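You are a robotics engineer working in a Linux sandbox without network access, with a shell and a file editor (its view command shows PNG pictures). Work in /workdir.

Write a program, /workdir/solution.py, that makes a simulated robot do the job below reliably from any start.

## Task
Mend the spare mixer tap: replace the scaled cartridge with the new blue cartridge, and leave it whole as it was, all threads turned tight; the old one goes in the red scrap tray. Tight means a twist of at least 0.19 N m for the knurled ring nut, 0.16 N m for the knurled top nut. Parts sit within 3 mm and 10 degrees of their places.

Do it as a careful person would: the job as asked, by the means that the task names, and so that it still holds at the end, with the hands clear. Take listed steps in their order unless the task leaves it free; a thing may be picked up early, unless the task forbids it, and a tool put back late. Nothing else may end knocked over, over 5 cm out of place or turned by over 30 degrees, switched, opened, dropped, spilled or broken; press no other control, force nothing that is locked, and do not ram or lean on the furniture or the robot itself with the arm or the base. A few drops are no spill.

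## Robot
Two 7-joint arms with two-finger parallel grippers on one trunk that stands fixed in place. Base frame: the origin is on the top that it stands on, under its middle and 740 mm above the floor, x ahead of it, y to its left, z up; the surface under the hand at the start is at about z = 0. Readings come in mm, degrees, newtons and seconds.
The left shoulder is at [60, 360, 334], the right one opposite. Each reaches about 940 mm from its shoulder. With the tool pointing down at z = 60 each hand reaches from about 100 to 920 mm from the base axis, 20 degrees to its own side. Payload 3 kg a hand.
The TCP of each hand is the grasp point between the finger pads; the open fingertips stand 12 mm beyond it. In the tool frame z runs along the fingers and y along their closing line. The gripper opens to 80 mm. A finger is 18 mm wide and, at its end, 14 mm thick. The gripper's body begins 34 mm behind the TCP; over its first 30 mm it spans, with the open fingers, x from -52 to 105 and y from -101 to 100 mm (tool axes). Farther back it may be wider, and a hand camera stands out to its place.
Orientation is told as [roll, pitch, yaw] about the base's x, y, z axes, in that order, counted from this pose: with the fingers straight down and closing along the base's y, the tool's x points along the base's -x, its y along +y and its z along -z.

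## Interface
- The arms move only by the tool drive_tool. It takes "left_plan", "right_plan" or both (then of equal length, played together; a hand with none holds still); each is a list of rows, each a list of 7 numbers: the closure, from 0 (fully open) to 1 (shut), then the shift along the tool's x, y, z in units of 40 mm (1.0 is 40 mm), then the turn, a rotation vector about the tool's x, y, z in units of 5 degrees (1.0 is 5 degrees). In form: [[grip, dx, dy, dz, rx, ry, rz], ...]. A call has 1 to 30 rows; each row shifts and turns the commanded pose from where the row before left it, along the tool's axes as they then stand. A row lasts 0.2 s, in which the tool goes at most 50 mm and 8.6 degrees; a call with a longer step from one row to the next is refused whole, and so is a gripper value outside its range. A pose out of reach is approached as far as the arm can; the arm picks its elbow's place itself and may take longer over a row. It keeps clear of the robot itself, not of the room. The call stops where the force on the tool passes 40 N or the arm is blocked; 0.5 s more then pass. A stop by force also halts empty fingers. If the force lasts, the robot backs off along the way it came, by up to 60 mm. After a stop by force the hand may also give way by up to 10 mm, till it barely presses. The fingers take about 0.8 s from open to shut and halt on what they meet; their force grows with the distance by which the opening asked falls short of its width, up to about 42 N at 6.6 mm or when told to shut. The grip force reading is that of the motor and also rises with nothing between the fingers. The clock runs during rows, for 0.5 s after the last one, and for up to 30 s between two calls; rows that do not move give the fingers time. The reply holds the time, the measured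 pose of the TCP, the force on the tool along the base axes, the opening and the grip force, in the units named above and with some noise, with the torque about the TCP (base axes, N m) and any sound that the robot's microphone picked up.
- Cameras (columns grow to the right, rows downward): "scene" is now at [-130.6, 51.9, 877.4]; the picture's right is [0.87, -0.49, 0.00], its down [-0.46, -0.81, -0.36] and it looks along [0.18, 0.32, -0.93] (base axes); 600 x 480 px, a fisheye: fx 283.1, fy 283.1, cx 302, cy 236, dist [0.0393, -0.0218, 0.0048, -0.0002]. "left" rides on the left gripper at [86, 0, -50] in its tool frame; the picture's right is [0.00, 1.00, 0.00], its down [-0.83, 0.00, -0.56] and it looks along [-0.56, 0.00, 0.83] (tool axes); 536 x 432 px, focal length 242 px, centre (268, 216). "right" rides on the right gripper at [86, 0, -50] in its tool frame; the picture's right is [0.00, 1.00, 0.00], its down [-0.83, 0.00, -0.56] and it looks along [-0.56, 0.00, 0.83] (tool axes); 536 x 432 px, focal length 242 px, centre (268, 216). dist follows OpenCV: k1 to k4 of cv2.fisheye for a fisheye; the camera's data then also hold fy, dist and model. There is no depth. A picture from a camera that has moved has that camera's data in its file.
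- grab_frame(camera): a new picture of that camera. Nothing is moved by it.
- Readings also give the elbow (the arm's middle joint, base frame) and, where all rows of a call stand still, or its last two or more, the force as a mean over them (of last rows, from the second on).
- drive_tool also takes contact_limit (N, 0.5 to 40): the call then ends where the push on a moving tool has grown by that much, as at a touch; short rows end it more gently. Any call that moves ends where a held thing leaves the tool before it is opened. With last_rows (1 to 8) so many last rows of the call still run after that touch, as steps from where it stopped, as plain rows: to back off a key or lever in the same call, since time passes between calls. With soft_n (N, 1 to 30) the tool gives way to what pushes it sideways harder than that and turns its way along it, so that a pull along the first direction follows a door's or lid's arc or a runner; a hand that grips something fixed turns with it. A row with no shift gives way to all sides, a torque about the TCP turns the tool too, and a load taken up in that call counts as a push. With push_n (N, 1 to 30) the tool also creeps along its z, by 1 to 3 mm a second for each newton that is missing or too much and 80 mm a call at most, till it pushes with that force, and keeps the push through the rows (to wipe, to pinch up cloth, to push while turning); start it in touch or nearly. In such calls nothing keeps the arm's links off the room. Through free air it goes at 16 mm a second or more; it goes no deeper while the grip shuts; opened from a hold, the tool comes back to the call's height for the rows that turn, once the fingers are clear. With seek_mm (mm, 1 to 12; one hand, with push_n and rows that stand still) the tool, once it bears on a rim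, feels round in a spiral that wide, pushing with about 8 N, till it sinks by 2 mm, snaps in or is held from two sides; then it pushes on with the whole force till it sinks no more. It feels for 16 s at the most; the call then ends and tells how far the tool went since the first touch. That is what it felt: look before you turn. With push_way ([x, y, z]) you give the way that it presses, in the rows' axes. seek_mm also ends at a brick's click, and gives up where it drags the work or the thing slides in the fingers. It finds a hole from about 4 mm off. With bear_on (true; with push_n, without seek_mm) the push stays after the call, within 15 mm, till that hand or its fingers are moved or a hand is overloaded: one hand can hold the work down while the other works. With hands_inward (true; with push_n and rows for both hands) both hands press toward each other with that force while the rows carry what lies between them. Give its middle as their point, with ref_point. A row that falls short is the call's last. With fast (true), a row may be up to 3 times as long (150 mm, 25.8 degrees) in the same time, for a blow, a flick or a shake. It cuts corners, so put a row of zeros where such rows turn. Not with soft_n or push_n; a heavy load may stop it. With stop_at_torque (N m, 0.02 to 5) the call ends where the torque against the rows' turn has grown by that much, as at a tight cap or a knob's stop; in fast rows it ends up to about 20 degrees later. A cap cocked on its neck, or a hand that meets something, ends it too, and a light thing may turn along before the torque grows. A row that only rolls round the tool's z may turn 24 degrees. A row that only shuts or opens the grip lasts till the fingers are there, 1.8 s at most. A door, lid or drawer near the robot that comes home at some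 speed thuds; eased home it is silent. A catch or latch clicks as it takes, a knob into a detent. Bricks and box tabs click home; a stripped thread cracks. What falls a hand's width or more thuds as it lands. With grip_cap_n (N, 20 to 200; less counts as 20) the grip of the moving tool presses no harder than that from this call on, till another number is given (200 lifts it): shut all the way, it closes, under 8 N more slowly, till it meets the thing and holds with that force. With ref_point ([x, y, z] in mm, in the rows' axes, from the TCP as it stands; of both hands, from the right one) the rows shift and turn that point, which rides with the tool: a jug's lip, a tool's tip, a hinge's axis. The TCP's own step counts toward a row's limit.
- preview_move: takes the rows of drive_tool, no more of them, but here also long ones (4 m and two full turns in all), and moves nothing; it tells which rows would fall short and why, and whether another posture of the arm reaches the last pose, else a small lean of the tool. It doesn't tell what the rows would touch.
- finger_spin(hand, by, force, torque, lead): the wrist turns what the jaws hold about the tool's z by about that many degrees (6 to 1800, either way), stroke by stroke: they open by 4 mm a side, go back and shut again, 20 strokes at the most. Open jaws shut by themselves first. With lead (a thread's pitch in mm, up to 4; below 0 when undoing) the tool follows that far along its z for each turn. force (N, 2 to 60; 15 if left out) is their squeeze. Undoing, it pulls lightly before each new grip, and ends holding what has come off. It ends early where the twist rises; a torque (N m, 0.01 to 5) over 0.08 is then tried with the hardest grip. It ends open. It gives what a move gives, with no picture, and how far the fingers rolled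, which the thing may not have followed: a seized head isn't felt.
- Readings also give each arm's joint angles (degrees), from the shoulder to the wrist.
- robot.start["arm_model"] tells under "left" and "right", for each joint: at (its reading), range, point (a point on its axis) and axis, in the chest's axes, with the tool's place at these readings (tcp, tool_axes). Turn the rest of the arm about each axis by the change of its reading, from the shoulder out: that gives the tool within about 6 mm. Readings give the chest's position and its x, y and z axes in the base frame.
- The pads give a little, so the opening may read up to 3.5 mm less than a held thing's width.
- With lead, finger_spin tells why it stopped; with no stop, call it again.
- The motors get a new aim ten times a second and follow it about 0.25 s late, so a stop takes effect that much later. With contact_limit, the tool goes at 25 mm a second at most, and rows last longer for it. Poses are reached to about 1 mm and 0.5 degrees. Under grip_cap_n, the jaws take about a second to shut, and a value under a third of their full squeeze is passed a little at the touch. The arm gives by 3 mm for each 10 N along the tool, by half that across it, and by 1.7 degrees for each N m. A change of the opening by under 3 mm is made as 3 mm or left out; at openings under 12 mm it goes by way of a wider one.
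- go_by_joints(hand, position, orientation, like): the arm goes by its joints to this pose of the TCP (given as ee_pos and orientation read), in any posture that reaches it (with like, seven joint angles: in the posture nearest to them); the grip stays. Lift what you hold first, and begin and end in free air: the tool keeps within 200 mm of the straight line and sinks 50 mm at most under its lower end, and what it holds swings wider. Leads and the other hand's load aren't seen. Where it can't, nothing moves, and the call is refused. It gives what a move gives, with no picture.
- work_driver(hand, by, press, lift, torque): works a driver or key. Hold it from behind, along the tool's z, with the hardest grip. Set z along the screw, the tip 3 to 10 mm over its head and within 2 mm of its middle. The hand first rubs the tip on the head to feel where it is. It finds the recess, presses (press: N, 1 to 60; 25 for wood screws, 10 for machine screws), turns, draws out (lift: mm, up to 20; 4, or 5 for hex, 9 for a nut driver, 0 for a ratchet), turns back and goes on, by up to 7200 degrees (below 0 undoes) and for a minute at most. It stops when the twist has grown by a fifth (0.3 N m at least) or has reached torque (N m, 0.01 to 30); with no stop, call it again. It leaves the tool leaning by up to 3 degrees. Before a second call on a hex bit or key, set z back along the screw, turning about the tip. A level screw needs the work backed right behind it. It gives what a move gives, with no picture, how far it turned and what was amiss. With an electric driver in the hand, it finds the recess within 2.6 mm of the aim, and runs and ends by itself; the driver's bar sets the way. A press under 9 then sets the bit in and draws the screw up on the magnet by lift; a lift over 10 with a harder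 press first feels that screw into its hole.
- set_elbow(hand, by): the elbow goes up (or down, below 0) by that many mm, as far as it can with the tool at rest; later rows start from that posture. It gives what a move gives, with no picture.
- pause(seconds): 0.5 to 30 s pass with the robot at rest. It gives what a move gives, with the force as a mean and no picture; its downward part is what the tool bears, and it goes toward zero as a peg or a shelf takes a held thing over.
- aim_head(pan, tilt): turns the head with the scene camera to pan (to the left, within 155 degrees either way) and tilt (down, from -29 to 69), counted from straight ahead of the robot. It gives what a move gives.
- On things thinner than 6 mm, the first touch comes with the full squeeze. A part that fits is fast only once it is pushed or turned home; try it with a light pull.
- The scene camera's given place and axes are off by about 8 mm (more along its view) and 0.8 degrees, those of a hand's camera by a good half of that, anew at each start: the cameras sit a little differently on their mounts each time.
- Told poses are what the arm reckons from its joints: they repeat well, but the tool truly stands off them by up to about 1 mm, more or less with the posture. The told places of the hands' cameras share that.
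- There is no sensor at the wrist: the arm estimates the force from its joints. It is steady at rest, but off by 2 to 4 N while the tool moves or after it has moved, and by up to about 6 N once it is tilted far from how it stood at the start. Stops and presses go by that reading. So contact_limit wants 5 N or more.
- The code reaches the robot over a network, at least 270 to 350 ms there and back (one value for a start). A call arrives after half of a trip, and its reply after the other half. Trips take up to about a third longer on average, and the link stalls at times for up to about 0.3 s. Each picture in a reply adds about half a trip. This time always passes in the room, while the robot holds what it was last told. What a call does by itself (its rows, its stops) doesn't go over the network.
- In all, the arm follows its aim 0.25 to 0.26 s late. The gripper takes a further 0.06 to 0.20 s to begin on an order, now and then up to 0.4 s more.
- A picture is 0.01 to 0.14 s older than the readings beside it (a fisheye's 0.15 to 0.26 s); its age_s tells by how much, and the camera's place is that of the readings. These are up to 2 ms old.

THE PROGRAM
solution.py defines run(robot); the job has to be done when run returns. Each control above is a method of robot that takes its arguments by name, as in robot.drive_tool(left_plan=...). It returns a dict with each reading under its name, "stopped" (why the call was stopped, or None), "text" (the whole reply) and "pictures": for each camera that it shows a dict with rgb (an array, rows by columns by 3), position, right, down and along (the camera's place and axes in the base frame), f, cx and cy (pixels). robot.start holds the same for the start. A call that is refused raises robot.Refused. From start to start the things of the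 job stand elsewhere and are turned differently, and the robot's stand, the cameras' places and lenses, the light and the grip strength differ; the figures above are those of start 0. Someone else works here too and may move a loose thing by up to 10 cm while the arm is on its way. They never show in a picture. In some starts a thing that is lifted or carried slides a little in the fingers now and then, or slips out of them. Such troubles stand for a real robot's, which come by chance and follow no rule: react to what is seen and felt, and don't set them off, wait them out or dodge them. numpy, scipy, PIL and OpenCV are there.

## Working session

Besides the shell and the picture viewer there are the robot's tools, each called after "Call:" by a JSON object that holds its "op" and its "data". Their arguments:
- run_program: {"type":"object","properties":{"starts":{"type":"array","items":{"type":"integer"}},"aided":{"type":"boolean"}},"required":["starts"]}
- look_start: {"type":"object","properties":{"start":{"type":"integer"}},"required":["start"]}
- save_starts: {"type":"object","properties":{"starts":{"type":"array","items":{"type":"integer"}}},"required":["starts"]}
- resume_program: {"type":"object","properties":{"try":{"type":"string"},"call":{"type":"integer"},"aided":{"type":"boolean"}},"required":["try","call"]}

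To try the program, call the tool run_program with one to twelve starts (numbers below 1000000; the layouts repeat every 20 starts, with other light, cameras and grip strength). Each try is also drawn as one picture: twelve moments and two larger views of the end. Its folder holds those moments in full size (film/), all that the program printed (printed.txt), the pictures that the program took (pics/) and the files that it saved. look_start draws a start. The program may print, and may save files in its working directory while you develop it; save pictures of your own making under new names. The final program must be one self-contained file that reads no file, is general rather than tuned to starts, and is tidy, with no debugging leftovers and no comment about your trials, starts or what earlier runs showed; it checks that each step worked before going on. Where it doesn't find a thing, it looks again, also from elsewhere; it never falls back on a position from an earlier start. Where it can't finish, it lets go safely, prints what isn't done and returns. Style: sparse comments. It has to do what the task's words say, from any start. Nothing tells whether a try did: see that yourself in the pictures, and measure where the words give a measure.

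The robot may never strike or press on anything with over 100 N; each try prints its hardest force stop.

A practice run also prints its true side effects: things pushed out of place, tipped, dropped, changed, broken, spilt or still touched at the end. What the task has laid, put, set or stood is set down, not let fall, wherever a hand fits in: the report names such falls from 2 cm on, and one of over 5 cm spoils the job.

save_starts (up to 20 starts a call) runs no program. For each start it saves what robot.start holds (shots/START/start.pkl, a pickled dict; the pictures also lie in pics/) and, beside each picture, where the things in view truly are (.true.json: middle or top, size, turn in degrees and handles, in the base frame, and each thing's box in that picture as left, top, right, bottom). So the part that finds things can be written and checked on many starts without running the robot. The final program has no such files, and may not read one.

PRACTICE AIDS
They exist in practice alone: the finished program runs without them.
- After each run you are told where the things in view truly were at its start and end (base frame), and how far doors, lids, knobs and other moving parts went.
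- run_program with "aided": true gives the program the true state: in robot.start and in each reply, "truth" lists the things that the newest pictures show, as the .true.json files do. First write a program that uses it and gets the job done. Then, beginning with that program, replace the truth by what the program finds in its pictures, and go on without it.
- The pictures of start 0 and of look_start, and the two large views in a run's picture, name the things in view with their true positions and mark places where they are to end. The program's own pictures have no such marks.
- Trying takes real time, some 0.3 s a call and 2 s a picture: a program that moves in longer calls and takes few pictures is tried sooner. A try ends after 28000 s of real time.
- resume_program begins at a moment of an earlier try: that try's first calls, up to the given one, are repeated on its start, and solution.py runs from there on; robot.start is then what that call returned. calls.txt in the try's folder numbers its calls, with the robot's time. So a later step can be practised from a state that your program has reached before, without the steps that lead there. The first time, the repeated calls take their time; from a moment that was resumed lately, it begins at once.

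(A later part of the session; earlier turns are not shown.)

```bash
cd /workdir; cat src/p1_arm.py src/p5_parts.py
```

```text
"""Mend the mixer tap: take it apart, swap the cartridge, and screw it together again."""
from contextlib import suppress
from functools import partial
from itertools import islice

import cv2
import numpy as np
from scipy import ndimage
from scipy.signal import fftconvolve
from scipy.spatial import cKDTree
from scipy.spatial.transform import Rotation

X, Y, Z = np.eye(3)
FLIP = np.diag([-1.0, 1.0, -1.0])


class Failed(Exception):
    """A step that could not be done."""


class Dropped(Failed):
    """The held part has left the fingers."""


def rot(vector):
    """Rotation matrix of a rotation vector in degrees."""
    return cv2.Rodrigues(np.radians(np.asarray(vector, float)))[0]


def rotvec(matrix):
    return Rotation.from_matrix(matrix).as_rotvec(degrees=True)


def tool(yaw, lean=0.0):
    """Tool axes: fingers down, leant about the closing line (camera up), then turned."""
    return rot(Z * yaw) @ rot(Y * lean) @ FLIP


def wrap(angle, period=360.0):
    return (angle + period / 2) % period - period / 2


def bearing(vector):
    return float(np.degrees(np.arctan2(vector[1], vector[0])))


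def heading(angle):
    return np.array([np.cos(np.radians(angle)), np.sin(np.radians(angle)), 0.0])


def unit(vector):
    return vector / np.linalg.norm(vector, axis=-1, keepdims=True)


def at(point, z):
    return np.array([point[0], point[1], z], float)


def gap(a, b):
    return float(np.hypot(a[0] - b[0], a[1] - b[1]))


class Arm:
    """One arm: its readings, its commanded pose, its kinematics and its plain moves."""

    def __init__(self, robot, side):
        self.robot, self.side = robot, side
        model = robot.start["arm_model"][side]
        self.chest = np.array(robot.start["chest position"], float)
        self.model = {key: np.array(model[key], float) for key in ("at", "range", "point", "axis", "tcp", "tool_axes")}
        self.shoulder = self.chest + self.model["point"][0]
        self.sense = np.sign(self.model["axis"][0][2])
        self.read(robot.start)
        self.sync()
        self.closure = 0.0
        self.mount = np.zeros(6)
        self.pair = [self]
        self.load = None

    def read(self, reply):
        def get(name):
            return np.array(reply[f"{self.side}_{name}"], float)
        self.reply = reply
        self.p = get("ee_pos")
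        self.R = Rotation.from_euler("xyz", get("orientation"), degrees=True).as_matrix() @ FLIP
        self.force, self.torque, self.q = get("wrist_force"), get("torque"), get("joint angles")
        self.opening = float(get("opening"))
        return reply

    def sync(self):
        self.aim_p, self.aim_R = self.p.copy(), self.R.copy()

    @property
    def yaw(self):
        return bearing(self.aim_R[:, 1]) - 90

    @property
    def lean(self):
        return float(np.degrees(np.arcsin(np.clip(self.aim_R[2, 0], -1, 1))))

    def chain(self, q):
        R, t, axes, points = np.eye(3), self.chest, [], []
        for axis, point, angle in zip(self.model["axis"], self.model["point"], q - self.model["at"]):
            axes.append(R @ axis)
            points.append(R @ point + t)
            step = rot(axis * angle)
            R, t = R @ step, t + R @ (point - step @ point)
        return R @ self.model["tcp"] + t, R @ self.model["tool_axes"].T, np.array(axes), np.array(points)

    def outline(self):
        """Points along the arm from its foot to its forearm."""
        joints = self.chain(self.q)[3]
        ends = [at(self.shoulder, 40), joints[1], joints[2], joints[3], joints[4]]
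        return np.concatenate([np.linspace(a, b, 8) for a, b in zip(ends, ends[1:])])

    def forearm(self, p, R):
        """Points under the bulging end of the forearm, with the tool at one place or at each of many."""
        side = unit(np.cross(unit((p - self.shoulder) * [1, 1, 0]) - Z, R[:, 2]))
        ahead = np.cross(R[:, 2], side)
        middle = p - R[:, 2] * 210 - ahead * 88
        points = [middle + side * y + ahead * x - Z * z for y in (-70, -20, 30, 80, 130) for x, z in ((-50, 35), (0, 58), (50, 35))]
        return np.stack(points + [middle + side * y + ahead * 130 - Z * 45 for y in (-50, 0, 80)], -2)

    def cramped(self, p):
        """How much the arm lacks of easy room by the mast and the other shoulder, with the tool at one place or at each of many."""
        toward = unit((p - self.shoulder) * [1, 1, 0])
        beside = np.cross(Z, toward)
        mast = (130 - np.abs(beside @ self.shoulder)) * (toward @ self.shoulder < 0)
        shoulder = 90 - np.linalg.norm((p - toward * 88 + beside * 130 - self.shoulder * [1, -1, 1])[..., :2], axis=-1)
        return np.maximum(np.maximum(mast, 3 * shoulder), 0)

    def posture(self, p, yaw, lean=0.0, care=1.0):
        """Joint angles with the elbow up for a pose, or None where it is out of reach; care scales the margins."""
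        azimuth, goal = bearing(p - self.shoulder), tool(yaw, lean)
        if gap(p - goal[:, 2] * 210, self.shoulder) > 825 - 15 * care:
            return None
        q = np.array([azimuth * self.sense, 15, 0, 110, 0, 55, wrap(azimuth - yaw) * self.sense])
        free = [0, 1, 3, 4, 5, 6]
        for _ in range(30):
            tcp, R, axes, points = self.chain(q)
            error = np.r_[(p - tcp) / 300, cv2.Rodrigues(goal @ R.T)[0].ravel()]
            if np.abs(error).max() < 2e-3:
                low, high = self.model["range"].T
                q[6] = wrap(q[6] - (low[6] + high[6]) / 2) + (low[6] + high[6]) / 2
                room = np.minimum(q - low, high - q) - care * np.array([6, 4, 0, 1.5, 6, 6, 20])
                return q if room.min() > 0 and q[3] > 25 + 10 * care else None
            J = np.c_[np.cross(axes, tcp - points) / 300, axes][free].T
            q[free] += np.clip(np.degrees(np.linalg.solve(J.T @ J + 1e-4 * np.eye(6), J.T @ error)), -25, 25)
        return None

    def drive(self, rows, **options):
        """Play rows; false where the robot stopped on the way."""
        for first in range(0, len(rows), 30):
            batch = [[float(v) for v in row] for row in rows[first:first + 30]]
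            self.read(self.robot.drive_tool(**{f"{self.side}_plan": batch}, **options))
            for row in batch:
                self.aim_p = self.aim_p + self.aim_R @ row[1:4] * 40
                self.aim_R = self.aim_R @ rot(np.array(row[4:]) * 5)
            if self.reply["stopped"] or "push_n" in options or np.linalg.norm(self.aim_p - self.p) > 8:
                self.sync()
            if self.load and self.opening < self.load.width / 2:
                self.load.pose, self.load.fallen, self.load = np.r_[at(self.p, 0), 0], True, None
                raise Dropped("a part slipped out of the fingers")
            if self.reply["stopped"]:
                return False
        return True

    def rows(self, poses, step=45.0):
        """Rows that lead from the commanded pose through the given ones."""
        p, R, rows = self.aim_p, self.aim_R, []
        for goal_p, goal_R in poses:
            turn, shift = rotvec(R.T @ goal_R), goal_p - p
            only_roll = np.linalg.norm(shift) < 1e-3 and np.abs(turn[:2]).max() < 0.05
            if only_roll:
                turn[:2] = shift[:] = 0
            count = int(np.ceil(max(np.linalg.norm(shift) / step, np.linalg.norm(turn) / (23 if only_roll else 8.2)) - 1e-4))
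            for i in range(count):
                rows.append([self.closure, *((R @ rot(turn * i / count)).T @ shift / count / 40), *(turn / count / 5)])
            p, R = goal_p, goal_R
        return rows

    def move(self, p, yaw=None, lean=None, step=45.0, **options):
        R = tool(self.yaw if yaw is None else yaw, self.lean if lean is None else lean)
        return self.drive(self.rows([(np.array(p, float), R)], step), **options)

    def settle(self, p, yaw=None, lean=None, first=()):
        """Go to a pose in free air, by the rows first where given, and work off what the arm lacks of it."""
        R = tool(self.yaw if yaw is None else yaw, self.lean if lean is None else lean)
        for _ in range(3):
            self.drive((first or self.rows([(p, R)])) + self.still(3))
            if np.linalg.norm(self.p - p) < 0.6 and np.linalg.norm(rotvec(self.R.T @ R)) < 0.6:
                break
            self.sync()
            first = ()

    def roll(self, angle, advance=0.0, step=23.0):
        """Rows that turn the tool about its own axis and follow a thread."""
        count = int(abs(angle) / step) + 1
        return [[self.closure, 0, 0, advance / count / 40, 0, 0, angle / count / 5]] * count

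    def feel(self, p, step=1.5, limit=6.0):
        """Go gently toward p; true where something was touched on the way."""
        return not self.move(p, step=step, contact_limit=limit)

    def push(self, rows, force, **options):
        """Play rows while pressing straight down."""
        return self.drive(rows, push_n=force, push_way=(self.aim_R.T @ -Z).tolist(), **options)

    def still(self, count=1):
        return [[self.closure, 0, 0, 0, 0, 0, 0]] * count

    def jaws(self, opening):
        """The row that opens or shuts the fingers."""
        self.closure = float(np.clip(1 - opening / 80, 0, 1))
        return self.still()

    def open(self, opening):
        self.load = None
        self.drive(self.jaws(opening))

    def can(self, poses):
        """Whether the robot expects to get through these poses, clear of itself."""
        p, R, rows = self.aim_p, self.aim_R, []
        for goal_p, goal_R in poses[:-2][::len(poses) // 26 + 1] + poses[-2:]:
            rows.append([self.closure, *map(float, R.T @ (goal_p - p) / 40), *map(float, rotvec(R.T @ goal_R) / 5)])
            p, R = goal_p, goal_R
        return "fall short" not in self.robot.preview_move(**{f"{self.side}_plan": rows})["text"]

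    def take_posture(self, q):
        p, R = self.chain(np.array(q, float))[:2]
        angles = Rotation.from_matrix(R @ FLIP).as_euler("xyz", degrees=True)
        self.read(self.robot.go_by_joints(hand=self.side, position=p.tolist(), orientation=angles.tolist(),
                                          like=[float(v) for v in q]))
        self.sync()

    def route(self, p, yaw, lean, turn_at=None):
        """Poses round the shoulder to a goal; the wrist turns at that share of the way, or else all along it."""
        q = self.posture(p, yaw, lean, 0.25)
        if q is None:
            raise Failed("a pose is out of reach")
        first, last = (np.array([bearing(end - self.shoulder), gap(end, self.shoulder), end[2]]) for end in (self.aim_p, p))
        sweep, tip = last[0] - first[0], lean - self.lean
        turn = (self.q[6] - q[6]) * self.sense
        turn += wrap(yaw - self.yaw - sweep - turn)
        count = int(max(gap(self.aim_p, p), abs(np.radians(sweep)) * last[1]) / 40) + 1
        if turn_at is None:
            shares = [(way, way) for way in np.linspace(0, 1, max(count, int(np.hypot(turn + sweep, tip) / 8) + 1) + 1)]
        else:
            ways, split = np.linspace(0, 1, count + 1), round(turn_at * count)
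            turns = np.linspace(0, 1, int(np.hypot(turn, tip) / (22 if abs(lean) + abs(tip) < 1 else 8)) + 2)
            shares = [(way, 0) for way in ways[:split]] + [(ways[split], t) for t in turns] + [(way, 1) for way in ways[split + 1:]]
        poses = []
        for way, turned in shares:
            azimuth, radius, z = first + (last - first) * way
            poses.append((at(self.shoulder + heading(azimuth) * radius, z),
                          tool(self.yaw + sweep * way + turn * turned, self.lean + tip * turned)))
        return poses

    def follow(self, poses):
        """Go through poses, slowly where the elbow has to give way to the robot itself."""
        step = 20 if self.cramped(self.p) or self.cramped(poses[-1][0]) else 49
        return self.drive(self.rows(poses, step)) and np.linalg.norm(self.p - poses[-1][0]) < 4

    def retrace(self, poses):
        """Go back along the poses that the arm has just followed part of the way."""
        off = [np.linalg.norm(p - self.p) + np.linalg.norm(rotvec(self.R.T @ R)) for p, R in poses]
        self.follow(poses[:max(int(np.argmin(off)), 1)][::-1])

    def swing(self, p, yaw, lean, height):
        """Go to a pose, all the way at this height at least."""
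        poses = min(self.route(p, yaw, lean), self.route(p, yaw, lean, 0), key=len)
        return self.follow([(at(q, max(q[2], height)), R) for q, R in poses] + [(p, tool(yaw, lean))])

    def look(self):
        self.drive(self.still())
        return View(self.robot.grab_frame(camera=self.side)["pictures"][self.side], self)


class Part:
    """A part of the tap. Heights in the tap are those of its foot; the others count from its foot.

    rims: the circles (radius, height) that show on it; hollow: the radius of the opening in its foot;
    grip, width: where and how wide it is held; entry: where it starts to go onto the tap; rest: where
    it then comes to lie; seat: where it is home; probe: the opening with which the fingertips feel its top."""

    def __init__(self, name, rims, height, hollow, grip, width, entry, rest, seat, probe, extra=()):
        self.name, self.height, self.width = name, height, width
        self.entry, self.rest, self.seat, self.probe = entry, rest, seat, probe
        self.form = rims, hollow, grip, list(extra)
        self.pose = self.grasp = None
        self.sure = self.fallen = self.hidden = False
        self.hang, self.raised, self.shunned = grip, 0.0, []
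        self.pitch, self.pitches = None, (0,) if extra else (0, 90, 180) if hollow else (0, 90)
        self.lie(0)
        self.held(0, 0)

    def lie(self, pitch):
        """Take the shape that it has upright (0), on its side (90) or upside down (180)."""
        if pitch == self.pitch:
            return
        rims, hollow, grip, extra = self.form
        radius, shoulder = rims[0][0], rims[1][1]
        waist = shoulder / 2 if hollow else grip
        self.pitch, self.middle = pitch, Z * {0: waist, 90: radius, 180: self.height - waist}[pitch]
        self.grip = max(radius if pitch == 90 else grip, 17) if pitch else grip

        def laid(pieces):
            return [(piece - Z * waist) @ rot(Y * pitch).T + self.middle for piece in pieces]

        self.pieces = laid([drum(radius, 0, rims[-1][1]), drum(7, 0, self.height)] + extra)
        self.outline = laid([drum(radius, 0, shoulder)])
        if pitch == 90:
            self.flats = self.outline = self.outline + laid([] if hollow else [drum(rims[2][0], shoulder, rims[2][1]), drum(4.8, rims[2][1], 61)])
        else:
            rims = [rims[1], rims[0], (hollow, 0)] + rims[2:] if pitch else rims
            self.flats = laid([drum(r, z, z) for r, z in rims])
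            self.outline += self.flats[1:]

    def held(self, turn, lean):
        """Take it as held by a hand that is turned and leant so against it."""
        self.turn = tool(turn, lean).T
        self.offset = self.turn @ -Z * self.grip

    def carried(self):
        """Its points in the axes of the tool that holds it."""
        points = np.concatenate([np.linspace(piece.mean(0), piece, 4).reshape(-1, 3) for piece in self.pieces])
        return points[::3] @ self.turn.T + self.offset


def cartridge(name):
    return Part(name, [(17.3, 0), (17.3, 33), (12.5, 46)], 72, 0, 49, 24.8, 101, 71, 71, 0)


CARTRIDGE = [drum(17.3, 0, 33), drum(12.5, 33, 46)]
CARTRIDGE_TOP = [drum(17.3, 33, 33), drum(12.5, 33, 46)]
```

```bash
cd /workdir; cat src/p4_bench.py; cat src/dev1.py src/dev2.py src/x8.py; cat lg.py nts.py; cat mk.sh
```

```text
def hand_points(opening):
    """Points on the underside of the fingers, the palm, the camera and the wrist, in tool axes."""
    fingers = [[x, side * (opening / 2 + y), z] for x in (-10, 0, 10) for side in (-1, 1)
               for y, z in ((0, 12), (7, 12), (14, 12), (20, -8), (29, -20))]
    palm = [[x, y, z] for x, z in ((-32, -52), (-21, -34), (0, -34), (21, -34), (32, -52)) for y in np.linspace(-103, 103, 19)]
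    cameras = [[x, y, z] for x, z in ((-53, -43), (-42, -43), (45, -70), (60, -65), (74, -56), (86, -48), (98, -50), (111, -66))
               for y in (-17, 0, 17)]
    wrist = [heading(a) * r - Z * z for a in range(0, 360, 20) for r, z in ((48, 100), (65, 170), (70, 250))]
    return np.array(fingers + palm + cameras + wrist, float)


def stereo(first, second):
    """Points on the edges that two pictures, taken side by side, both show."""
    (place, axes), (other, _) = first.pose, second.pose
    right = unit(other - place)
    down = unit(np.cross(axes[:, 2], right))
    rays = np.dstack([(np.indices(first.size).T - first.centre) / first.f, np.ones(first.size[::-1])])
    rays = rays @ [right, down, np.cross(right, down)]
    pictures, good = [], True
    for view in (first, second):
        pixels = view.project(view.pose[0] + rays * 100)
        picture = np.clip((view.sample(view.log, pixels) - np.median(view.log)) * 90 + 150, 0, 255)
        pictures.append(np.pad(picture.astype(np.uint8), ((0, 0), (64, 0), (0, 0))))
        good &= cv2.erode(view.sample(view.clear, pixels), np.ones((9, 9))) > 0.99
    shift = cv2.StereoSGBM_create(0, 64, 5, 600, 2400, 1, 31, 15, 80, 1).compute(*pictures)[:, 64:] / 16
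    slope = ndimage.gaussian_filter(pictures[0][:, 64:].astype(np.float32), (1.2, 1.2, 0), order=(0, 1, 0))
    good &= (shift > 5) & (np.abs(slope).max(2) > 2) & (np.arange(first.size[0]) - shift > 6)
    points = place + rays[good] * (first.f * np.linalg.norm(other - place) / shift[good, None])
    return points[(points[:, 2] > -15) & (cKDTree(first.body).query(points)[0] > 110)]


class Bench:
    """Heights of what stands on the bench: known things, what stereo pairs show, and all that hides the bare bench."""

    LOW, HIGH, CELL, LAYER = np.array([-100.0, -560.0]), np.array([750.0, 860.0]), 5.0, 10.0

    def __init__(self):
        self.shape = ((self.HIGH - self.LOW) / self.CELL).astype(int)
        self.xy = np.moveaxis(np.indices(self.shape), 0, -1) * self.CELL + self.LOW
        self.votes, self.solid = np.zeros((2, 30, *self.shape), np.float32)
        self.things, self.maps = {}, {}
        self.seen = self.tall = np.zeros(self.shape, np.float32)

    def cells(self, points):
        return tuple(np.moveaxis(np.clip(np.round((points[..., :2] - self.LOW) / self.CELL).astype(int), 0, self.shape - 1), -1, 0))

    def widen(self, image, margin):
        return cv2.dilate(image, (disc(margin / self.CELL) > 0).astype(np.uint8))

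    def measure(self, first, second):
        points = stereo(first, second)
        points = points[((points[:, :2] > self.LOW) & (points[:, :2] < self.HIGH)).all(1)]
        layers = np.clip(np.round(points[:, 2] / self.LAYER), 0, len(self.solid) - 1).astype(int)
        np.add.at(self.solid, (layers, *self.cells(points)), ((points - first.pose[0]) ** 2).sum(1) / first.f ** 2)

    def carve(self, view):
        bare = view.bare.astype(np.float32)
        weight = 0.4 if np.mean(view.rgb[view.bare].max(1, initial=0) > 240) > 0.1 else 1.0
        place, axes = view.pose
        K = np.array([[view.f, 0, view.centre[0]], [0, view.f, view.centre[1]], [0, 0, 1]])
        for layer, votes in enumerate(self.votes):
            corner = at(self.LOW, layer * self.LAYER) - place
            if corner[2] < -60:
                warp = K @ axes.T @ np.array([Y * self.CELL, X * self.CELL, corner]).T
                ahead = (self.xy - place[:2]) @ axes[:2, 2] + corner[2] * axes[2, 2] > 30
                seen = cv2.warpPerspective(bare, warp, tuple(self.shape[::-1]), flags=cv2.INTER_LINEAR | cv2.WARP_INVERSE_MAP)
                votes += weight * ahead * (seen > 0.9)

    def footprint(self, piece):
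        cells = (piece[:, 1::-1] - self.LOW[::-1]) / self.CELL
        mask = np.zeros(self.shape, np.uint8)
        return cv2.fillConvexPoly(mask, cv2.convexHull(np.round(cells * 16).astype(np.int32)), 1, shift=4)

    def conclude(self, feet):
        """Work out the heights of all that was seen, apart from the known things and the arms' feet."""
        for foot in feet:
            self.put(str(foot), [piece + at(foot, 0) for piece in FOOT])
            self.votes[2:, np.linalg.norm(self.xy - foot[:2], axis=2) < 190] = 1
        known = np.max([self.footprint(piece) for pieces in self.things.values() for piece in pieces], axis=0)
        carved = np.cumprod(self.votes < 1, axis=0).sum(0) * self.LAYER * (1 - self.widen(known, 25))
        solid = (ndimage.uniform_filter(self.solid, 3) > 5.5) & (self.solid > 10)
        tops = ((solid.T * np.arange(1, len(solid) + 1)).T.max(0) * self.LAYER * (1 - self.widen(known, 12))).astype(np.float32)
        near = self.widen(tops, 20)
        self.seen = np.maximum(np.where(near > 0, np.minimum(carved, near + 10), carved), tops * (tops > 50)).astype(np.float32)
        self.tall = self.widen(tops * (self.xy[..., 0] > 150), 30)
        self.maps = {}

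    def put(self, name, pieces):
        self.things[name] = pieces
        self.maps = {}

    def heights(self, margin, without=None):
        """The height of what stands within margin of each cell; a margin below 0 discounts the blur of what was seen."""
        if (margin, without) not in self.maps:
            heights = self.seen if margin > 0 else np.maximum(-self.widen(-self.seen, -margin) - 10, 0)
            for name, pieces in self.things.items():
                for piece in pieces if name != without else []:
                    heights = np.maximum(heights, self.footprint(piece) * np.float32(piece[:, 2].max()))
            self.maps[margin, without] = self.widen(heights, max(margin, 0))
        return self.maps[margin, without]

    def under(self, points, margin, without=None):
        return self.heights(margin, without)[self.cells(points)]

    def headroom(self, points):
        """The least height of each set of points above the tall things round the bench."""
        return np.min(points[..., 2] - self.tall[self.cells(points)], axis=-1)

    def room(self, points, margin, without=None):
        """The least height of each set of points above what stands within margin of them."""
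        under = self.under(points, margin, without)
        return np.min(points[..., 2] - np.where(under > 0, under, -12.0), axis=-1)


FOOT = [drum(85, 0, 300), box(-160, 0, -100, 100, 0, 140)]
TRAY_SHELL = [box(-57.5, 57.5, -47.5, 47.5, 0, 4)] + [box(x, x, -47.5, 47.5, 0, 25) for x in (-55, 55)] + [
    box(-57.5, 57.5, y, y, 0, 25) for y in (-45, 45)]
TAP = BOARD + [box(-12, 32, -70, 70, 0, 20), box(20, 137, -13, 13, 0, 82), drum(29, 0, 96)]


import pickle, sys, traceback
np.set_printoptions(suppress=True, precision=2, linewidth=200)
NAMES = ('blue cartridge', 'lever', 'dome', 'top nut', 'ring nut', 'scaled', 'red scrap tray', 'old cartridge')
class Rec:
    def __init__(s, robot):
        s.r, s.start, s.Refused, s.log = robot, robot.start, robot.Refused, []
    def __getattr__(s, name):
        fn = getattr(s.r, name)
        def call(**kw):
            f, st = sys._getframe(1), []
            while f and f.f_code.co_name != 'run':
                n = f.f_code.co_name
                if 'part' in f.f_locals and hasattr(f.f_locals['part'], 'name'): n += ':' + f.f_locals['part'].name
                st.append(n); f = f.f_back
            e = dict(call=name, kw=kw, stack=st[::-1]); s.log.append(e)
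            r = fn(**kw)
            e['reply'] = {k: v for k, v in r.items() if k != 'pictures'}
            if name == 'grab_frame':
                p = dict(r['pictures'][kw['camera']]); p['rgb'] = cv2.imencode('.png', np.asarray(p['rgb']))[1]; e['pic'] = p
                e['mount'] = JOB[0].arms[kw['camera'] == 'right'].mount.copy()
            return r
        return call
JOB = []
_init, _run = Mender.__init__, run
def _new(self, robot):
    JOB.append(self); _init(self, robot)
Mender.__init__ = _new
def run(robot):
    rec = Rec(robot)
    try:
        _run(rec)
    except Exception:
        print(traceback.format_exc()[-900:])
    j = JOB[0]
    pickle.dump(dict(log=rec.log, start={k: v for k, v in robot.start.items() if k != 'pictures'},
                     state={k: getattr(j, k, None) for k in ('tap', 'axis', 'tray')}, heights=j.bench.heights(1), seen=j.bench.seen, tall=j.bench.tall, things=j.bench.things), open('log.pkl', 'wb'))


TN = {'top nut': 'knurled top nut', 'lever': 'loose chrome lever', 'dome': 'chrome dome', 'ring nut': 'knurled ring nut', 'old cartridge': 'scaled cartridge', 'new cartridge': 'blue cartridge'}
NOTES = []
def _truth(name):
    for e in reversed(JOB[0].robot.log):
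        if e['call'] == 'grab_frame':
            return next((t for t in e['reply'].get('truth', []) if t['name'] == name), None)
def _foot(part):
    t = _truth(TN[part.name])
    if not t: return None
    c = np.array(t['centre'], float)
    if part.name == 'lever': c -= heading(t['yaw'] + 180) * 40
    if 'cartridge' in part.name: c -= heading(t['yaw'] - 90) * 1.5
    return c, t['yaw'], t['tilt']
def _extra(r): return ' | '.join(l for l in r['text'].split('\n') if l and not l.startswith(('left_', 'right_', 'chest', 'head', 'clock', 'left joints', 'right joints', 'stops so')))
def note(kind, *a):
    f = lambda x: np.round(np.array(x, float), 1)
    if kind == 'spy':
        part, views, found = a; t = _foot(part)
        s = f"{part.name} v{len(views)} " + ' '.join(f"{e[0]:.2f}p{e[2]}" + (f"e{f((e[1][:2] - t[0][:2]))}" if t else '') for e in found[:3]) + (f" moved{gap(t[0], part.pose):.0f} tilt{t[2]}" if t else ' notruth')
    elif kind in ('bar', 'lug'):
        part, views, pose, share = a; t = _foot(part)
        s = f"{pose[3]:.0f} err {wrap(pose[3] - t[1] - (180 if kind == 'bar' else -90)) if t else 999:.0f} {share:.2f}"
    elif kind in ('hold', 'carry', 'dropped'):
        part, arm = a; txt = _extra(arm.reply) if kind == 'dropped' else ''
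        View(JOB[0].robot.grab_frame(camera=arm.side)["pictures"][arm.side], arm); t = _foot(part)
        s = f"{part.name} {arm.side[0]} at{f(arm.p)} lean{arm.lean:.0f} w{arm.opening:.1f} " + (f"inhand{f(arm.R.T @ (t[0] - arm.p))} tilt{t[2]} " if t else '') + txt
    elif kind == 'down':
        part, arm, p = a; s = f"{part.name} {arm.p[2] - p[2]:.1f}"
    elif kind in ('lower', 'seek', 'press'):
        part, arm = a; s = f"{part.name} h{arm.p[2] - part.hang - part.rest:.1f} d{f(arm.p[:2] - JOB[0].axis[:2])} F{f(arm.force)} " + (_extra(arm.reply) if kind != 'lower' else '')
    elif kind == 'tray':
        views, pose, old, score, share = a; t = _truth('red scrap tray') or _truth('mend scrap')
        s = f"v{len(views)} shift{gap(pose, old):.0f} err{f(pose[:2] - t['centre'][:2]) if t else ''} {score:.2f} {share:.2f}"
    else:
        s = ' '.join(str(np.round(x, 2)) if not isinstance(x, str) else x for x in a)
    NOTES.append(f"{len(JOB[0].robot.log)} {kind} {s}")
    open('notes.txt', 'w').write('\n'.join(NOTES) + '\n')


def _tip(self, part):
    arm = self.worker
    rng = np.random.default_rng(int(abs(self.tap[0] * 1000)) + len(self.robot.log))
    self.bench.put(f"place of {part.name}", [])
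    p, yaw = self.places.pop(part, None) or self.parking(arm, part, 0)
    p = at(p, part.grip + 75)
    for lean, yaw in [(l, y) for l in (rng.choice([50, 65]), 45, -38) for y in yaw + np.arange(0, 360, 45)]:
        if self.bench.room(hand_points(60) @ tool(yaw, lean).T + p, 10) > 5 and self.reaches(arm, p, yaw, lean) and self.arrives(arm, p, yaw, lean): break
    else:
        note("NOLEAN")
    arm.open(part.width + 14)
    part.pose, part.fallen, part.sure = np.r_[at(arm.p, 0), 0], True, False
    try:
        self.worker.move(at(self.worker.aim_p, 150)); self.search(part)
        note("FOUND", part.name, part.pitch, part.pose, str(_foot(part)))
        arm = self.take(part)
        self.lay_aside(arm, part)
        note("STOOD", part.name, str(_foot(part)))
    except Failed as e:
        note("FAIL", part.name, str(e))
        if self.worker.load: self.worker.open(80)
        self.worker.move(at(self.worker.aim_p, 200))
        self.mark(part, part.pose)
def _steps(self):
    def job():
        self.survey(); self.share_out(); self.feel_tap()
        self.unscrew(self.nut, 5); self.clear_tap(self.worker, self.nut); _tip(self, self.nut)
        self.remove(self.lever)
        self.lift_off(self.dome); self.clear_tap(self.worker, self.dome); _tip(self, self.dome)
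        self.unscrew(self.ring, 4); self.clear_tap(self.worker, self.ring); _tip(self, self.ring)
        self.take(self.new); _tip(self, self.new)
    yield "test", job
Mender.steps = _steps
"""lg.py RUNDIR [from to] [filter]: compact call log"""
import sys,pickle,glob,numpy as np,re
np.set_printoptions(suppress=True,precision=1,linewidth=200)
def load(n):
    d=sorted(glob.glob(f'/workdir/runs/*{n}*'))[-1] if not n.startswith('/') else n
    return d,pickle.load(open(d+'/log.pkl','rb'))
SH={'blue cartridge':'new','loose chrome lever':'lev','chrome dome':'dome','knurled top nut':'nut','red scrap tray':'tray','knurled ring nut':'ring'}
def short(n):
    return SH.get(n) or ('ring' if 'ring' in n and 'nut' in n else 'old' if 'cartridge' in n else None)
def extra(r): return ' | '.join(l for l in r['text'].split('\n') if l and not l.startswith(('left_','right_','chest','head','clock','left joints','right joints','stops so')))
def line(i,e,tr=True):
    r=e.get('reply',{}); st='/'.join(s for s in e['stack'] if s not in('mend','drive','<listcomp>','<genexpr>','call'))[-62:]
    if e['call']=='grab_frame':
        return f"{i} LOOK {st} "+(' '.join(f"{short(t['name'])}{np.array(t['centre']).astype(int)}y{t['yaw']:.0f}t{t['tilt']}" for t in r.get('truth',[]) if short(t['name']) and 'centre' in t) if tr else '')
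    if e['call']=='preview_move': return f"{i} prev {st} {'NO' if 'fall short' in r['text'] else 'ok'}"
    s='left' if 'left_plan' in e['kw'] or e['kw'].get('hand')=='left' else 'right'
    if 'clock' not in r: return f"{i} {e['call']} {st} refused"
    g=lambda k:np.array(r[f'{s}_{k}'])
    return f"{i} {r['clock']:.0f}s {s[0]} {st} {g('ee_pos')} y{g('orientation')[2]:.0f} w{g('opening'):.1f} F{np.round(g('wrist_force')).astype(int)} T{g('torque')[2]:.2f} {'STOP ' if r['stopped'] else ''}{extra(r)[:110]}"
if __name__=='__main__':
    d,D=load(sys.argv[1]); L=D['log']
    a,b=(int(sys.argv[2]),int(sys.argv[3])) if len(sys.argv)>3 else (-12,0)
    if a<0: a,b=len(L)+a,len(L)+b
    for i in range(max(a,0),min(b,len(L))):
        l=line(i,L[i])
        if len(sys.argv)<5 or re.search(sys.argv[4],l): print(l)
"""nt.py RUNGLOB: only the notable notes"""
import sys,glob,re
for d in sorted(glob.glob(f'/workdir/runs/{sys.argv[1]}*')):
    try: L=open(d+'/notes.txt').read().split('\n')
    except: continue
    print('==',d[-12:]); last={}; tq=[]
    for l in L:
        w=l.split()
        if len(w)<2: continue
        k=w[1]; show=False
        num=lambda pat:(lambda m: float(m.group(1)) if m else 0)(re.search(pat,l))
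        if k in('go','dropped','seek'): show=True
        elif k=='spy':
            sc=[float(x) for x in re.findall(r'(-?\d\.\d\d)p',l)]
            show=num(r'moved(\d+)')>3 or (not sc) or (sc[0]<0.75 and 'old' not in l) or num(r'tilt(\d+)')>2
        elif k in('hold','carry'):
            m=re.search(r'inhand\[(.*?)\] tilt(\d+)',l)
            if m:
                v=[float(x) for x in m.group(1).split()]+[float(m.group(2))]
                if k=='hold': last=v; show=abs(v[0])>1.3 and 'lean0' in l.replace('-0','0') or ' l at' in l
                else: show=max(abs(a-b) for a,b in zip(v,last))>1.6
        elif k=='down': show=abs(float(w[-1]))>2
        elif k=='lower': show=abs(num(r' h(-?[\d.]+)'))>1.5
        elif k=='standing': show=abs(float(w[-1]))>1
        elif k in('bar','lug'): show=abs(num(r'err (-?\d+)'))>3
        elif k=='tray': show=num(r'shift(\d+)')>9 or float(w[-1])<0.25
        elif k=='torque': tq.append(str(l.count('True')))
        elif k=='choice': show=' 20 ' not in l.replace('[',' ') or 'None' in l
        elif k not in ('axis','press','survey','wood','red','blue'): show=True
        if show: print(' ',re.sub(r'\s+',' ',l).replace('the right tool went since the first touch','went').replace('stopped in row 2 (right hand)','')[:int(sys.argv[2]) if len(sys.argv)>2 else 170])
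    print('  T',' '.join(tq))
#!/bin/bash
cd /workdir/src; cat "$@" > ../solution.py; python3 -m py_compile ../solution.py && wc -l ../solution.py
```

```bash
cd /workdir; python lg.py 038_start96 343 400 | cut -c1-230; python nts.py 038_start96 200 | tail -30; cat sim.py t18.py t22.py
```

```text
343 564s r install:ring nut/take:ring nut/pick:ring nut/open [228.8 205.  149.9] y155 w61.9 F[-1  0  0] T-0.06 
344 prev nstall:ring nut/take:ring nut/pick:ring nut/arrives/course/can ok
345 569s r install:ring nut/take:ring nut/pick:ring nut/arrives/follow [306.7 168.1 113. ] y36 w61.9 F[-1  1  0] T-0.04 
346 570s r install:ring nut/take:ring nut/pick:ring nut/arrives/follow [307.1 169.2  75.3] y37 w61.9 F[-1  1  0] T0.07 
347 571s r install:ring nut/take:ring nut/pick:ring nut/look [307.2 168.6  74.7] y37 w61.9 F[0 0 0] T0.02 
348 LOOK install:ring nut/take:ring nut/pick:ring nut/look new[281  45 107]y-90t0 lev[130  65   8]y60t0 ring[307 169   8]y66t0 dome[340 251  14]y-45t0 nut[280 330   8]y-88t0 old[151 206  40]y-48t0 tray[151 208  13]y8t0
349 573s r install:ring nut/take:ring nut/search:ring nut/views_of/open [307.1 168.6  74.7] y37 w80.2 F[ 0  0 -1] T0.01 
350 prev  nut/take:ring nut/search:ring nut/views_of/reaches/course/can ok
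351 prev  nut/take:ring nut/search:ring nut/views_of/arrives/course/can ok
352 576s r ring nut/take:ring nut/search:ring nut/views_of/arrives/follow [343.4 246.6 150.7] y65 w80.2 F[0 1 1] T-0.11 
353 577s r install:ring nut/take:ring nut/search:ring nut/views_of/look [343.4 246.4 150.6] y65 w80.2 F[0 0 1] T-0.15 
354 LOOK install:ring nut/take:ring nut/search:ring nut/views_of/look new[281  45 107]y-90t0 lev[130  65   8]y60t0 ring[307 169   8]y66t0 dome[340 251  14]y-45t0 nut[280 330   8]y-88t0 old[151 206  40]y-48t0 tray[151 208  13]y8t0
355 prev  nut/take:ring nut/search:ring nut/views_of/reaches/course/can ok
356 prev  nut/take:ring nut/search:ring nut/views_of/arrives/course/can ok
357 581s r ring nut/take:ring nut/search:ring nut/views_of/arrives/follow [228.4 205.2 150.1] y155 w80.2 F[0 0 0] T0.06 
358 582s r install:ring nut/take:ring nut/search:ring nut/views_of/look [228.6 205.2 150.1] y155 w80.2 F[ 0  0 -1] T0.01 
359 LOOK install:ring nut/take:ring nut/search:ring nut/views_of/look new[281  45 107]y-90t0 lev[130  65   8]y60t0 ring[307 169   8]y66t0 dome[340 251  14]y-45t0 nut[280 330   8]y-88t0 old[151 206  40]y-48t0 tray[151 208  13]y8t0
360 prev ing nut/take:ring nut/choose_grasp:ring nut/reaches/course/can ok
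361 585s r install:ring nut/take:ring nut/pick:ring nut/open [228.5 205.2 150.1] y155 w61.9 F[ 0  0 -1] T0.01 
362 prev nstall:ring nut/take:ring nut/pick:ring nut/arrives/course/can ok
363 590s r install:ring nut/take:ring nut/pick:ring nut/arrives/follow [306.5 168.4 112.6] y36 w61.9 F[-2  2  1] T0.00 
364 591s r install:ring nut/take:ring nut/pick:ring nut/arrives/follow [307.7 168.5  75.4] y37 w61.9 F[-1  1  0] T0.05 
365 592s r install:ring nut/take:ring nut/pick:ring nut/look [307.2 168.1  74.7] y37 w61.9 F[-1  0  0] T0.01 
366 LOOK install:ring nut/take:ring nut/pick:ring nut/look new[281  45 107]y-90t0 lev[130  65   8]y60t0 ring[307 169   8]y66t0 dome[340 251  14]y-45t0 nut[280 330   8]y-88t0 old[151 206  40]y-48t0 tray[151 208  13]y8t0
367 594s r :ring nut/take:ring nut/pick:ring nut/seize:ring nut/feel/move [307.4 169.3  61.8] y36 w62.3 F[0 2 0] T-0.04 STOP stopped in row 5 (right hand): the force on the tool changed by as much as was asked; the commanded pose 
368 596s r stall:ring nut/take:ring nut/pick:ring nut/seize:ring nut/move [307.  166.9  73.8] y36 w61.9 F[-1  1 -2] T0.01 
369 597s r install:ring nut/take:ring nut/search:ring nut/views_of/open [307.1 167.2  73.8] y37 w80.2 F[-2  0 -1] T0.01 
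370 prev  nut/take:ring nut/search:ring nut/views_of/reaches/course/can ok
371 prev  nut/take:ring nut/search:ring nut/views_of/arrives/course/can ok
372 600s r ring nut/take:ring nut/search:ring nut/views_of/arrives/follow [343.3 246.2 149.9] y65 w80.2 F[0 0 0] T0.11 
373 601s r install:ring nut/take:ring nut/search:ring nut/views_of/look [343.  246.  149.7] y65 w80.2 F[-1  0 -1] T-0.01 
374 LOOK install:ring nut/take:ring nut/search:ring nut/views_of/look new[281  45 107]y-90t0 lev[130  65   8]y60t0 ring[307 169   8]y66t0 dome[340 251  14]y-45t0 nut[280 330   8]y-88t0 old[151 206  40]y-48t0 tray[151 208  13]y8t0
375 prev  nut/take:ring nut/search:ring nut/views_of/reaches/course/can ok
376 prev  nut/take:ring nut/search:ring nut/views_of/arrives/course/can ok
377 605s r ring nut/take:ring nut/search:ring nut/views_of/arrives/follow [228.7 203.6 148.9] y155 w80.2 F[0 1 0] T0.04 
378 606s r install:ring nut/take:ring nut/search:ring nut/views_of/look [229.  203.8 149. ] y155 w80.2 F[0 1 0] T0.03 
379 LOOK install:ring nut/take:ring nut/search:ring nut/views_of/look new[281  45 107]y-90t0 lev[130  65   8]y60t0 ring[307 169   8]y66t0 dome[340 251  14]y-45t0 nut[280 330   8]y-88t0 old[151 206  40]y-48t0 tray[151 208  13]y8t0
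380 prev ing nut/take:ring nut/choose_grasp:ring nut/reaches/course/can ok
381 609s r install:ring nut/take:ring nut/pick:ring nut/open [228.9 203.8 149.9] y155 w61.9 F[0 1 0] T-0.01 
382 prev nstall:ring nut/take:ring nut/pick:ring nut/arrives/course/can ok
383 613s r install:ring nut/take:ring nut/pick:ring nut/arrives/follow [306.4 167.7 111.6] y37 w61.9 F[-2  1  0] T0.05 
384 614s r install:ring nut/take:ring nut/pick:ring nut/arrives/follow [306.6 168.5  74.7] y37 w61.9 F[-1  1  0] T0.13 
385 615s r install:ring nut/take:ring nut/pick:ring nut/look [306.5 168.   74.3] y37 w61.9 F[-1  1  0] T0.19 
386 LOOK install:ring nut/take:ring nut/pick:ring nut/look new[281  45 107]y-90t0 lev[130  65   8]y60t0 ring[307 169   8]y66t0 dome[340 251  14]y-45t0 nut[280 330   8]y-88t0 old[151 206  40]y-48t0 tray[151 208  13]y8t0
387 618s r :ring nut/take:ring nut/pick:ring nut/seize:ring nut/feel/move [307.1 169.3  61.1] y37 w62.3 F[0 3 0] T0.03 STOP stopped in row 5 (right hand): the force on the tool changed by as much as was asked; the commanded pose n
388 619s r stall:ring nut/take:ring nut/pick:ring nut/seize:ring nut/move [307.7 166.9  73.5] y36 w61.9 F[0 0 0] T-0.15 
389 620s r install:ring nut/take:ring nut/search:ring nut/views_of/open [307.2 167.   74.5] y36 w80.2 F[1 1 0] T-0.15 
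390 prev  nut/take:ring nut/search:ring nut/views_of/reaches/course/can ok
391 prev  nut/take:ring nut/search:ring nut/views_of/arrives/course/can ok
392 624s r ring nut/take:ring nut/search:ring nut/views_of/arrives/follow [343.5 245.6 150.3] y65 w80.2 F[-1  1  0] T-0.01 
393 625s r install:ring nut/take:ring nut/search:ring nut/views_of/look [343.4 245.5 150.2] y65 w80.2 F[-1  1  0] T0.00 
394 LOOK install:ring nut/take:ring nut/search:ring nut/views_of/look new[281  45 107]y-90t0 lev[130  65   8]y60t0 ring[307 169   8]y66t0 dome[340 251  14]y-45t0 nut[280 330   8]y-88t0 old[151 206  40]y-48t0 tray[151 208  13]y8t0
395 prev  nut/take:ring nut/search:ring nut/views_of/reaches/course/can ok
396 prev  nut/take:ring nut/search:ring nut/views_of/arrives/course/can ok
397 629s r ring nut/take:ring nut/search:ring nut/views_of/arrives/follow [228.2 203.7 149.2] y155 w80.2 F[-1  0  0] T0.07 
398 630s r install:ring nut/take:ring nut/search:ring nut/views_of/look [228.5 203.9 149.1] y155 w80.2 F[ 0  0 -1] T0.10 
399 LOOK install:ring nut/take:ring nut/search:ring nut/views_of/look new[281  45 107]y-90t0 lev[130  65   8]y60t0 ring[307 169   8]y66t0 dome[340 251  14]y-45t0 nut[280 330   8]y-88t0 old[151 206  40]y-48t0 tray[151 208  13]y8t0
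== /038_start96
  223 carry old cartridge r at[153. 206.7 133.4] lean0 w24.3 inhand[-0.3 -0.1 15.4] tilt0 
  225 down old cartridge 2.8
  243 draw_out new cartridge [73 6] [20 15 10 5] [390. 80. 49.]
  266 choice new cartridge [20 15 10 5] None
  331 spy ring nut v2 1.02p0e[ 0.3 -0.1] 0.79p0e[-122. 69.7] 0.77p0e[37.5 81.3] moved94 tilt0
  343 choice ring nut [ 0 -5 -10] (np.float64(36.599832396936065), 30)
  349 spy ring nut v1 0.44p0e[10.1 -0.2] 0.39p0e[-114.5 21.3] 0.26p0e[-122.9 57.9] moved1 tilt0
  361 choice ring nut [ 0 -5 -10] (np.float64(36.599832396936065), 30)
  367 spy ring nut v1 0.43p0e[9.9 0. ] 0.40p0e[-114.2 20.9] 0.31p0e[-118.9 50.1] moved1 tilt0
  381 choice ring nut [ 0 -5 -10] (np.float64(36.599832396936065), 30)
  387 spy ring nut v1 0.47p0e[10.3 0.2] 0.38p0e[-114.3 21.8] 0.29p0e[-119.8 58.1] moved1 tilt0
  401 choice ring nut [ 0 -5 -10] (np.float64(36.599832396936065), 30)
  407 spy ring nut v1 0.47p0e[9.6 0.1] 0.38p0e[-114.6 21.2] 0.29p0e[-123.9 57.2] moved1 tilt0
  421 choice ring nut [ 0 -5 -10] (np.float64(36.599832396936065), 30)
  427 spy ring nut v1 0.52p0e[10. -0.] 0.40p0e[-114.6 21.9] 0.30p0e[-56.2 -66.3] moved1 tilt0
  441 choice ring nut [ 0 -5 -10] (np.float64(36.599832396936065), 30)
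  447 spy ring nut v1 0.46p0e[10.2 0.3] 0.41p0e[-113.9 20.7] 0.29p0e[-119.2 60.1] moved1 tilt0
  461 choice ring nut [ 0 -5 -10] (np.float64(36.599832396936065), 30)
  467 spy ring nut v1 0.47p0e[10. 0.5] 0.41p0e[-113.8 20.4] 0.28p0e[-120.1 59.8] moved1 tilt0
  481 choice ring nut [ 0 -5 -10] (np.float64(36.599832396936065), 30)
  487 spy ring nut v1 0.49p0e[10.3 0.2] 0.41p0e[-114.1 20.3] 0.30p0e[-119.2 63.2] moved1 tilt0
  503 choice ring nut [ 0 -5 -10] (np.float64(36.599832396936065), 30)
  509 spy ring nut v1 0.47p0e[10.3 -0.1] 0.37p0e[-114.4 20.9] 0.29p0e[-55.8 -65.9] moved1 tilt0
  T 
"""offline Mender built from a survey log (previews always pass)"""
from off import *
import off
off.note=lambda *a:None
def mender(n):
    A,V,D=views_log(n); V=[v for v in V.values() if 'survey' in v.stack]
    rb=A['left'].robot; rb.preview_move=lambda **k:{'text':''}
    m=Mender(rb); m.left,m.right=m.arms=[A['left'],A['right']]; m.worker=m.right
    it=iter(V); m.station=lambda *a,**k:(next(it),next(it)); m.park_left=lambda:None
    m.right.swing=lambda *a:None; m.right.look=lambda:next(it)
    m.survey(); m.right.sync(); return m,V,D
def col(H):
    im=cv2.applyColorMap(np.clip(H*255/300,0,255).astype(np.uint8),cv2.COLORMAP_TURBO)[...,::-1].copy(); im[H==0]=255
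    return im[::-1,::-1][:,20:-10]
if __name__=='__main__':
    ims=[]
    for n in sys.argv[1:]:
        t=time.time(); m,V,D=mender(n); t1=time.time(); m.share_out(); print(n,round(t1-t,1),round(time.time()-t1,1),{p.name:(np.round(v[0][:2]),v[1]) for p,v in m.places.items()})
        try:
            m.ring.lie(180); print('  tumble',m.free_place(m.right,m.ring,[0,-33,11,48]))
        except Failed as e: print(e)
        ims.append(col(m.bench.heights(1)))
    mont(ims,3,1.9)
from sim import *
TN = {'top nut': 'knurled top nut', 'lever': 'loose chrome lever', 'dome': 'chrome dome', 'ring nut': 'knurled ring nut', 'old cartridge': 'scaled cartridge', 'new cartridge': 'blue cartridge'}
def state(n):
    m,V,D=mender(n); T={}
    for e in D['log']:
        if 'pic' in e: T.update({t['name']:t for t in e['reply'].get('truth',[])})
    m.use=lambda a:a
    top=None
    for p in (m.old,m.new,m.ring,m.dome,m.lever,m.nut):
        t=T[TN[p.name]]; c=np.array(t['centre'],float); yaw=t['yaw']+{m.lever:180,m.new:-90}.get(p,0)
        if p is m.lever: c-=heading(yaw)*40
        if c[2]<60: m.mark(p,np.r_[c[:2],m.floor(c),yaw])
        else: m.mark(p,None); top=p
    m.chart_tap(top); return m
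if __name__=='__main__':
  ims=[]
  for n,name in (('033_start87','nut'),('033_start90','new'),('033_start96','new')):
    m=state(n); part=getattr(m,name); p=part.pose[:3]+Z*part.grip
    for arm in m.arms:
        o=m.grasps(arm,p,part,np.arange(0,360,10),(0,15,-15,30,-30,40)); print(n,arm.side,len(o),o[:5])
    pts=hand_points(part.width+16); best=[]
    for lean in (0,15,-15,30,-30,40,50):
        for yaw in range(0,360,10):
            h=pts@tool(yaw,lean).T+p; u=m.bench.under(h,5,part.name); r=h[:,2]-np.where(u>0,u,-12); k=r.argmin()
            best.append((round(r[k]),yaw,lean,pts[k].round().tolist(),h[k].round().tolist(),round(m.bench.headroom(m.right.forearm(p,tool(yaw,lean)))),m.right.posture(p,yaw,lean) is not None))
    for b in sorted(best,reverse=True)[:6]: print('   ',b)
    ims.append(col(m.bench.heights(1)))
  mont(ims,3,2.2)
from t18 import *
def lying(n,name,pitch,pose):
    m=state(n); part=getattr(m,name); part.lie(pitch); m.mark(part,np.array(pose,float)); m.right.aim_p=np.array([300.,100,250]); return m,part
CASES=[('037_start100','new',90,[384.4,35.9,0,327]),('037_start104','new',90,[206.7,115.7,0,329]),('037_start105','new',90,[384.8,94.9,0,314]),('037_start106','new',90,[410,-64.3,0,311.6]),('037_start109','new',90,[341.5,229,0,84]),('037_start105','nut',180,[388,207,0,0]),('037_start102','dome',180,[205,116.6,0,0])]
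if __name__=='__main__':
  ims=[]
  for c in CASES:
    m,part=lying(*c); p=part.pose[:3]+Z*part.grip; facing=part.pose[3]; arm=m.right
    print(c)
    for turn in (0,180):
        print('  turn',turn,[(l,o[0][0].round()) for l in (0,15,-15,30,-30,45,-38) for o in [m.grasps(arm,p,part,[facing+turn],[l])] if o])
    for first,sense in ((-32,1),(45,-1),(-20,1),(30,-1)):
        turn=180*(sense>0); out=[]
        for angle in (88,76):
            part.held(turn,first); e=m.free_place(arm,part,[first+sense*angle,0]); out.append(e and (e[0].round(),e[1]))
        part.held(turn,0); b=m.free_place(arm,part,[0,first])
        print('  ',first,out,'between',b and (b[0].round(),b[1]))
    ims.append(cv2.resize(col(m.bench.heights(1)),None,fx=2,fy=2,interpolation=cv2.INTER_NEAREST)[30:,70:-130])
  mont(ims,4,1)
```

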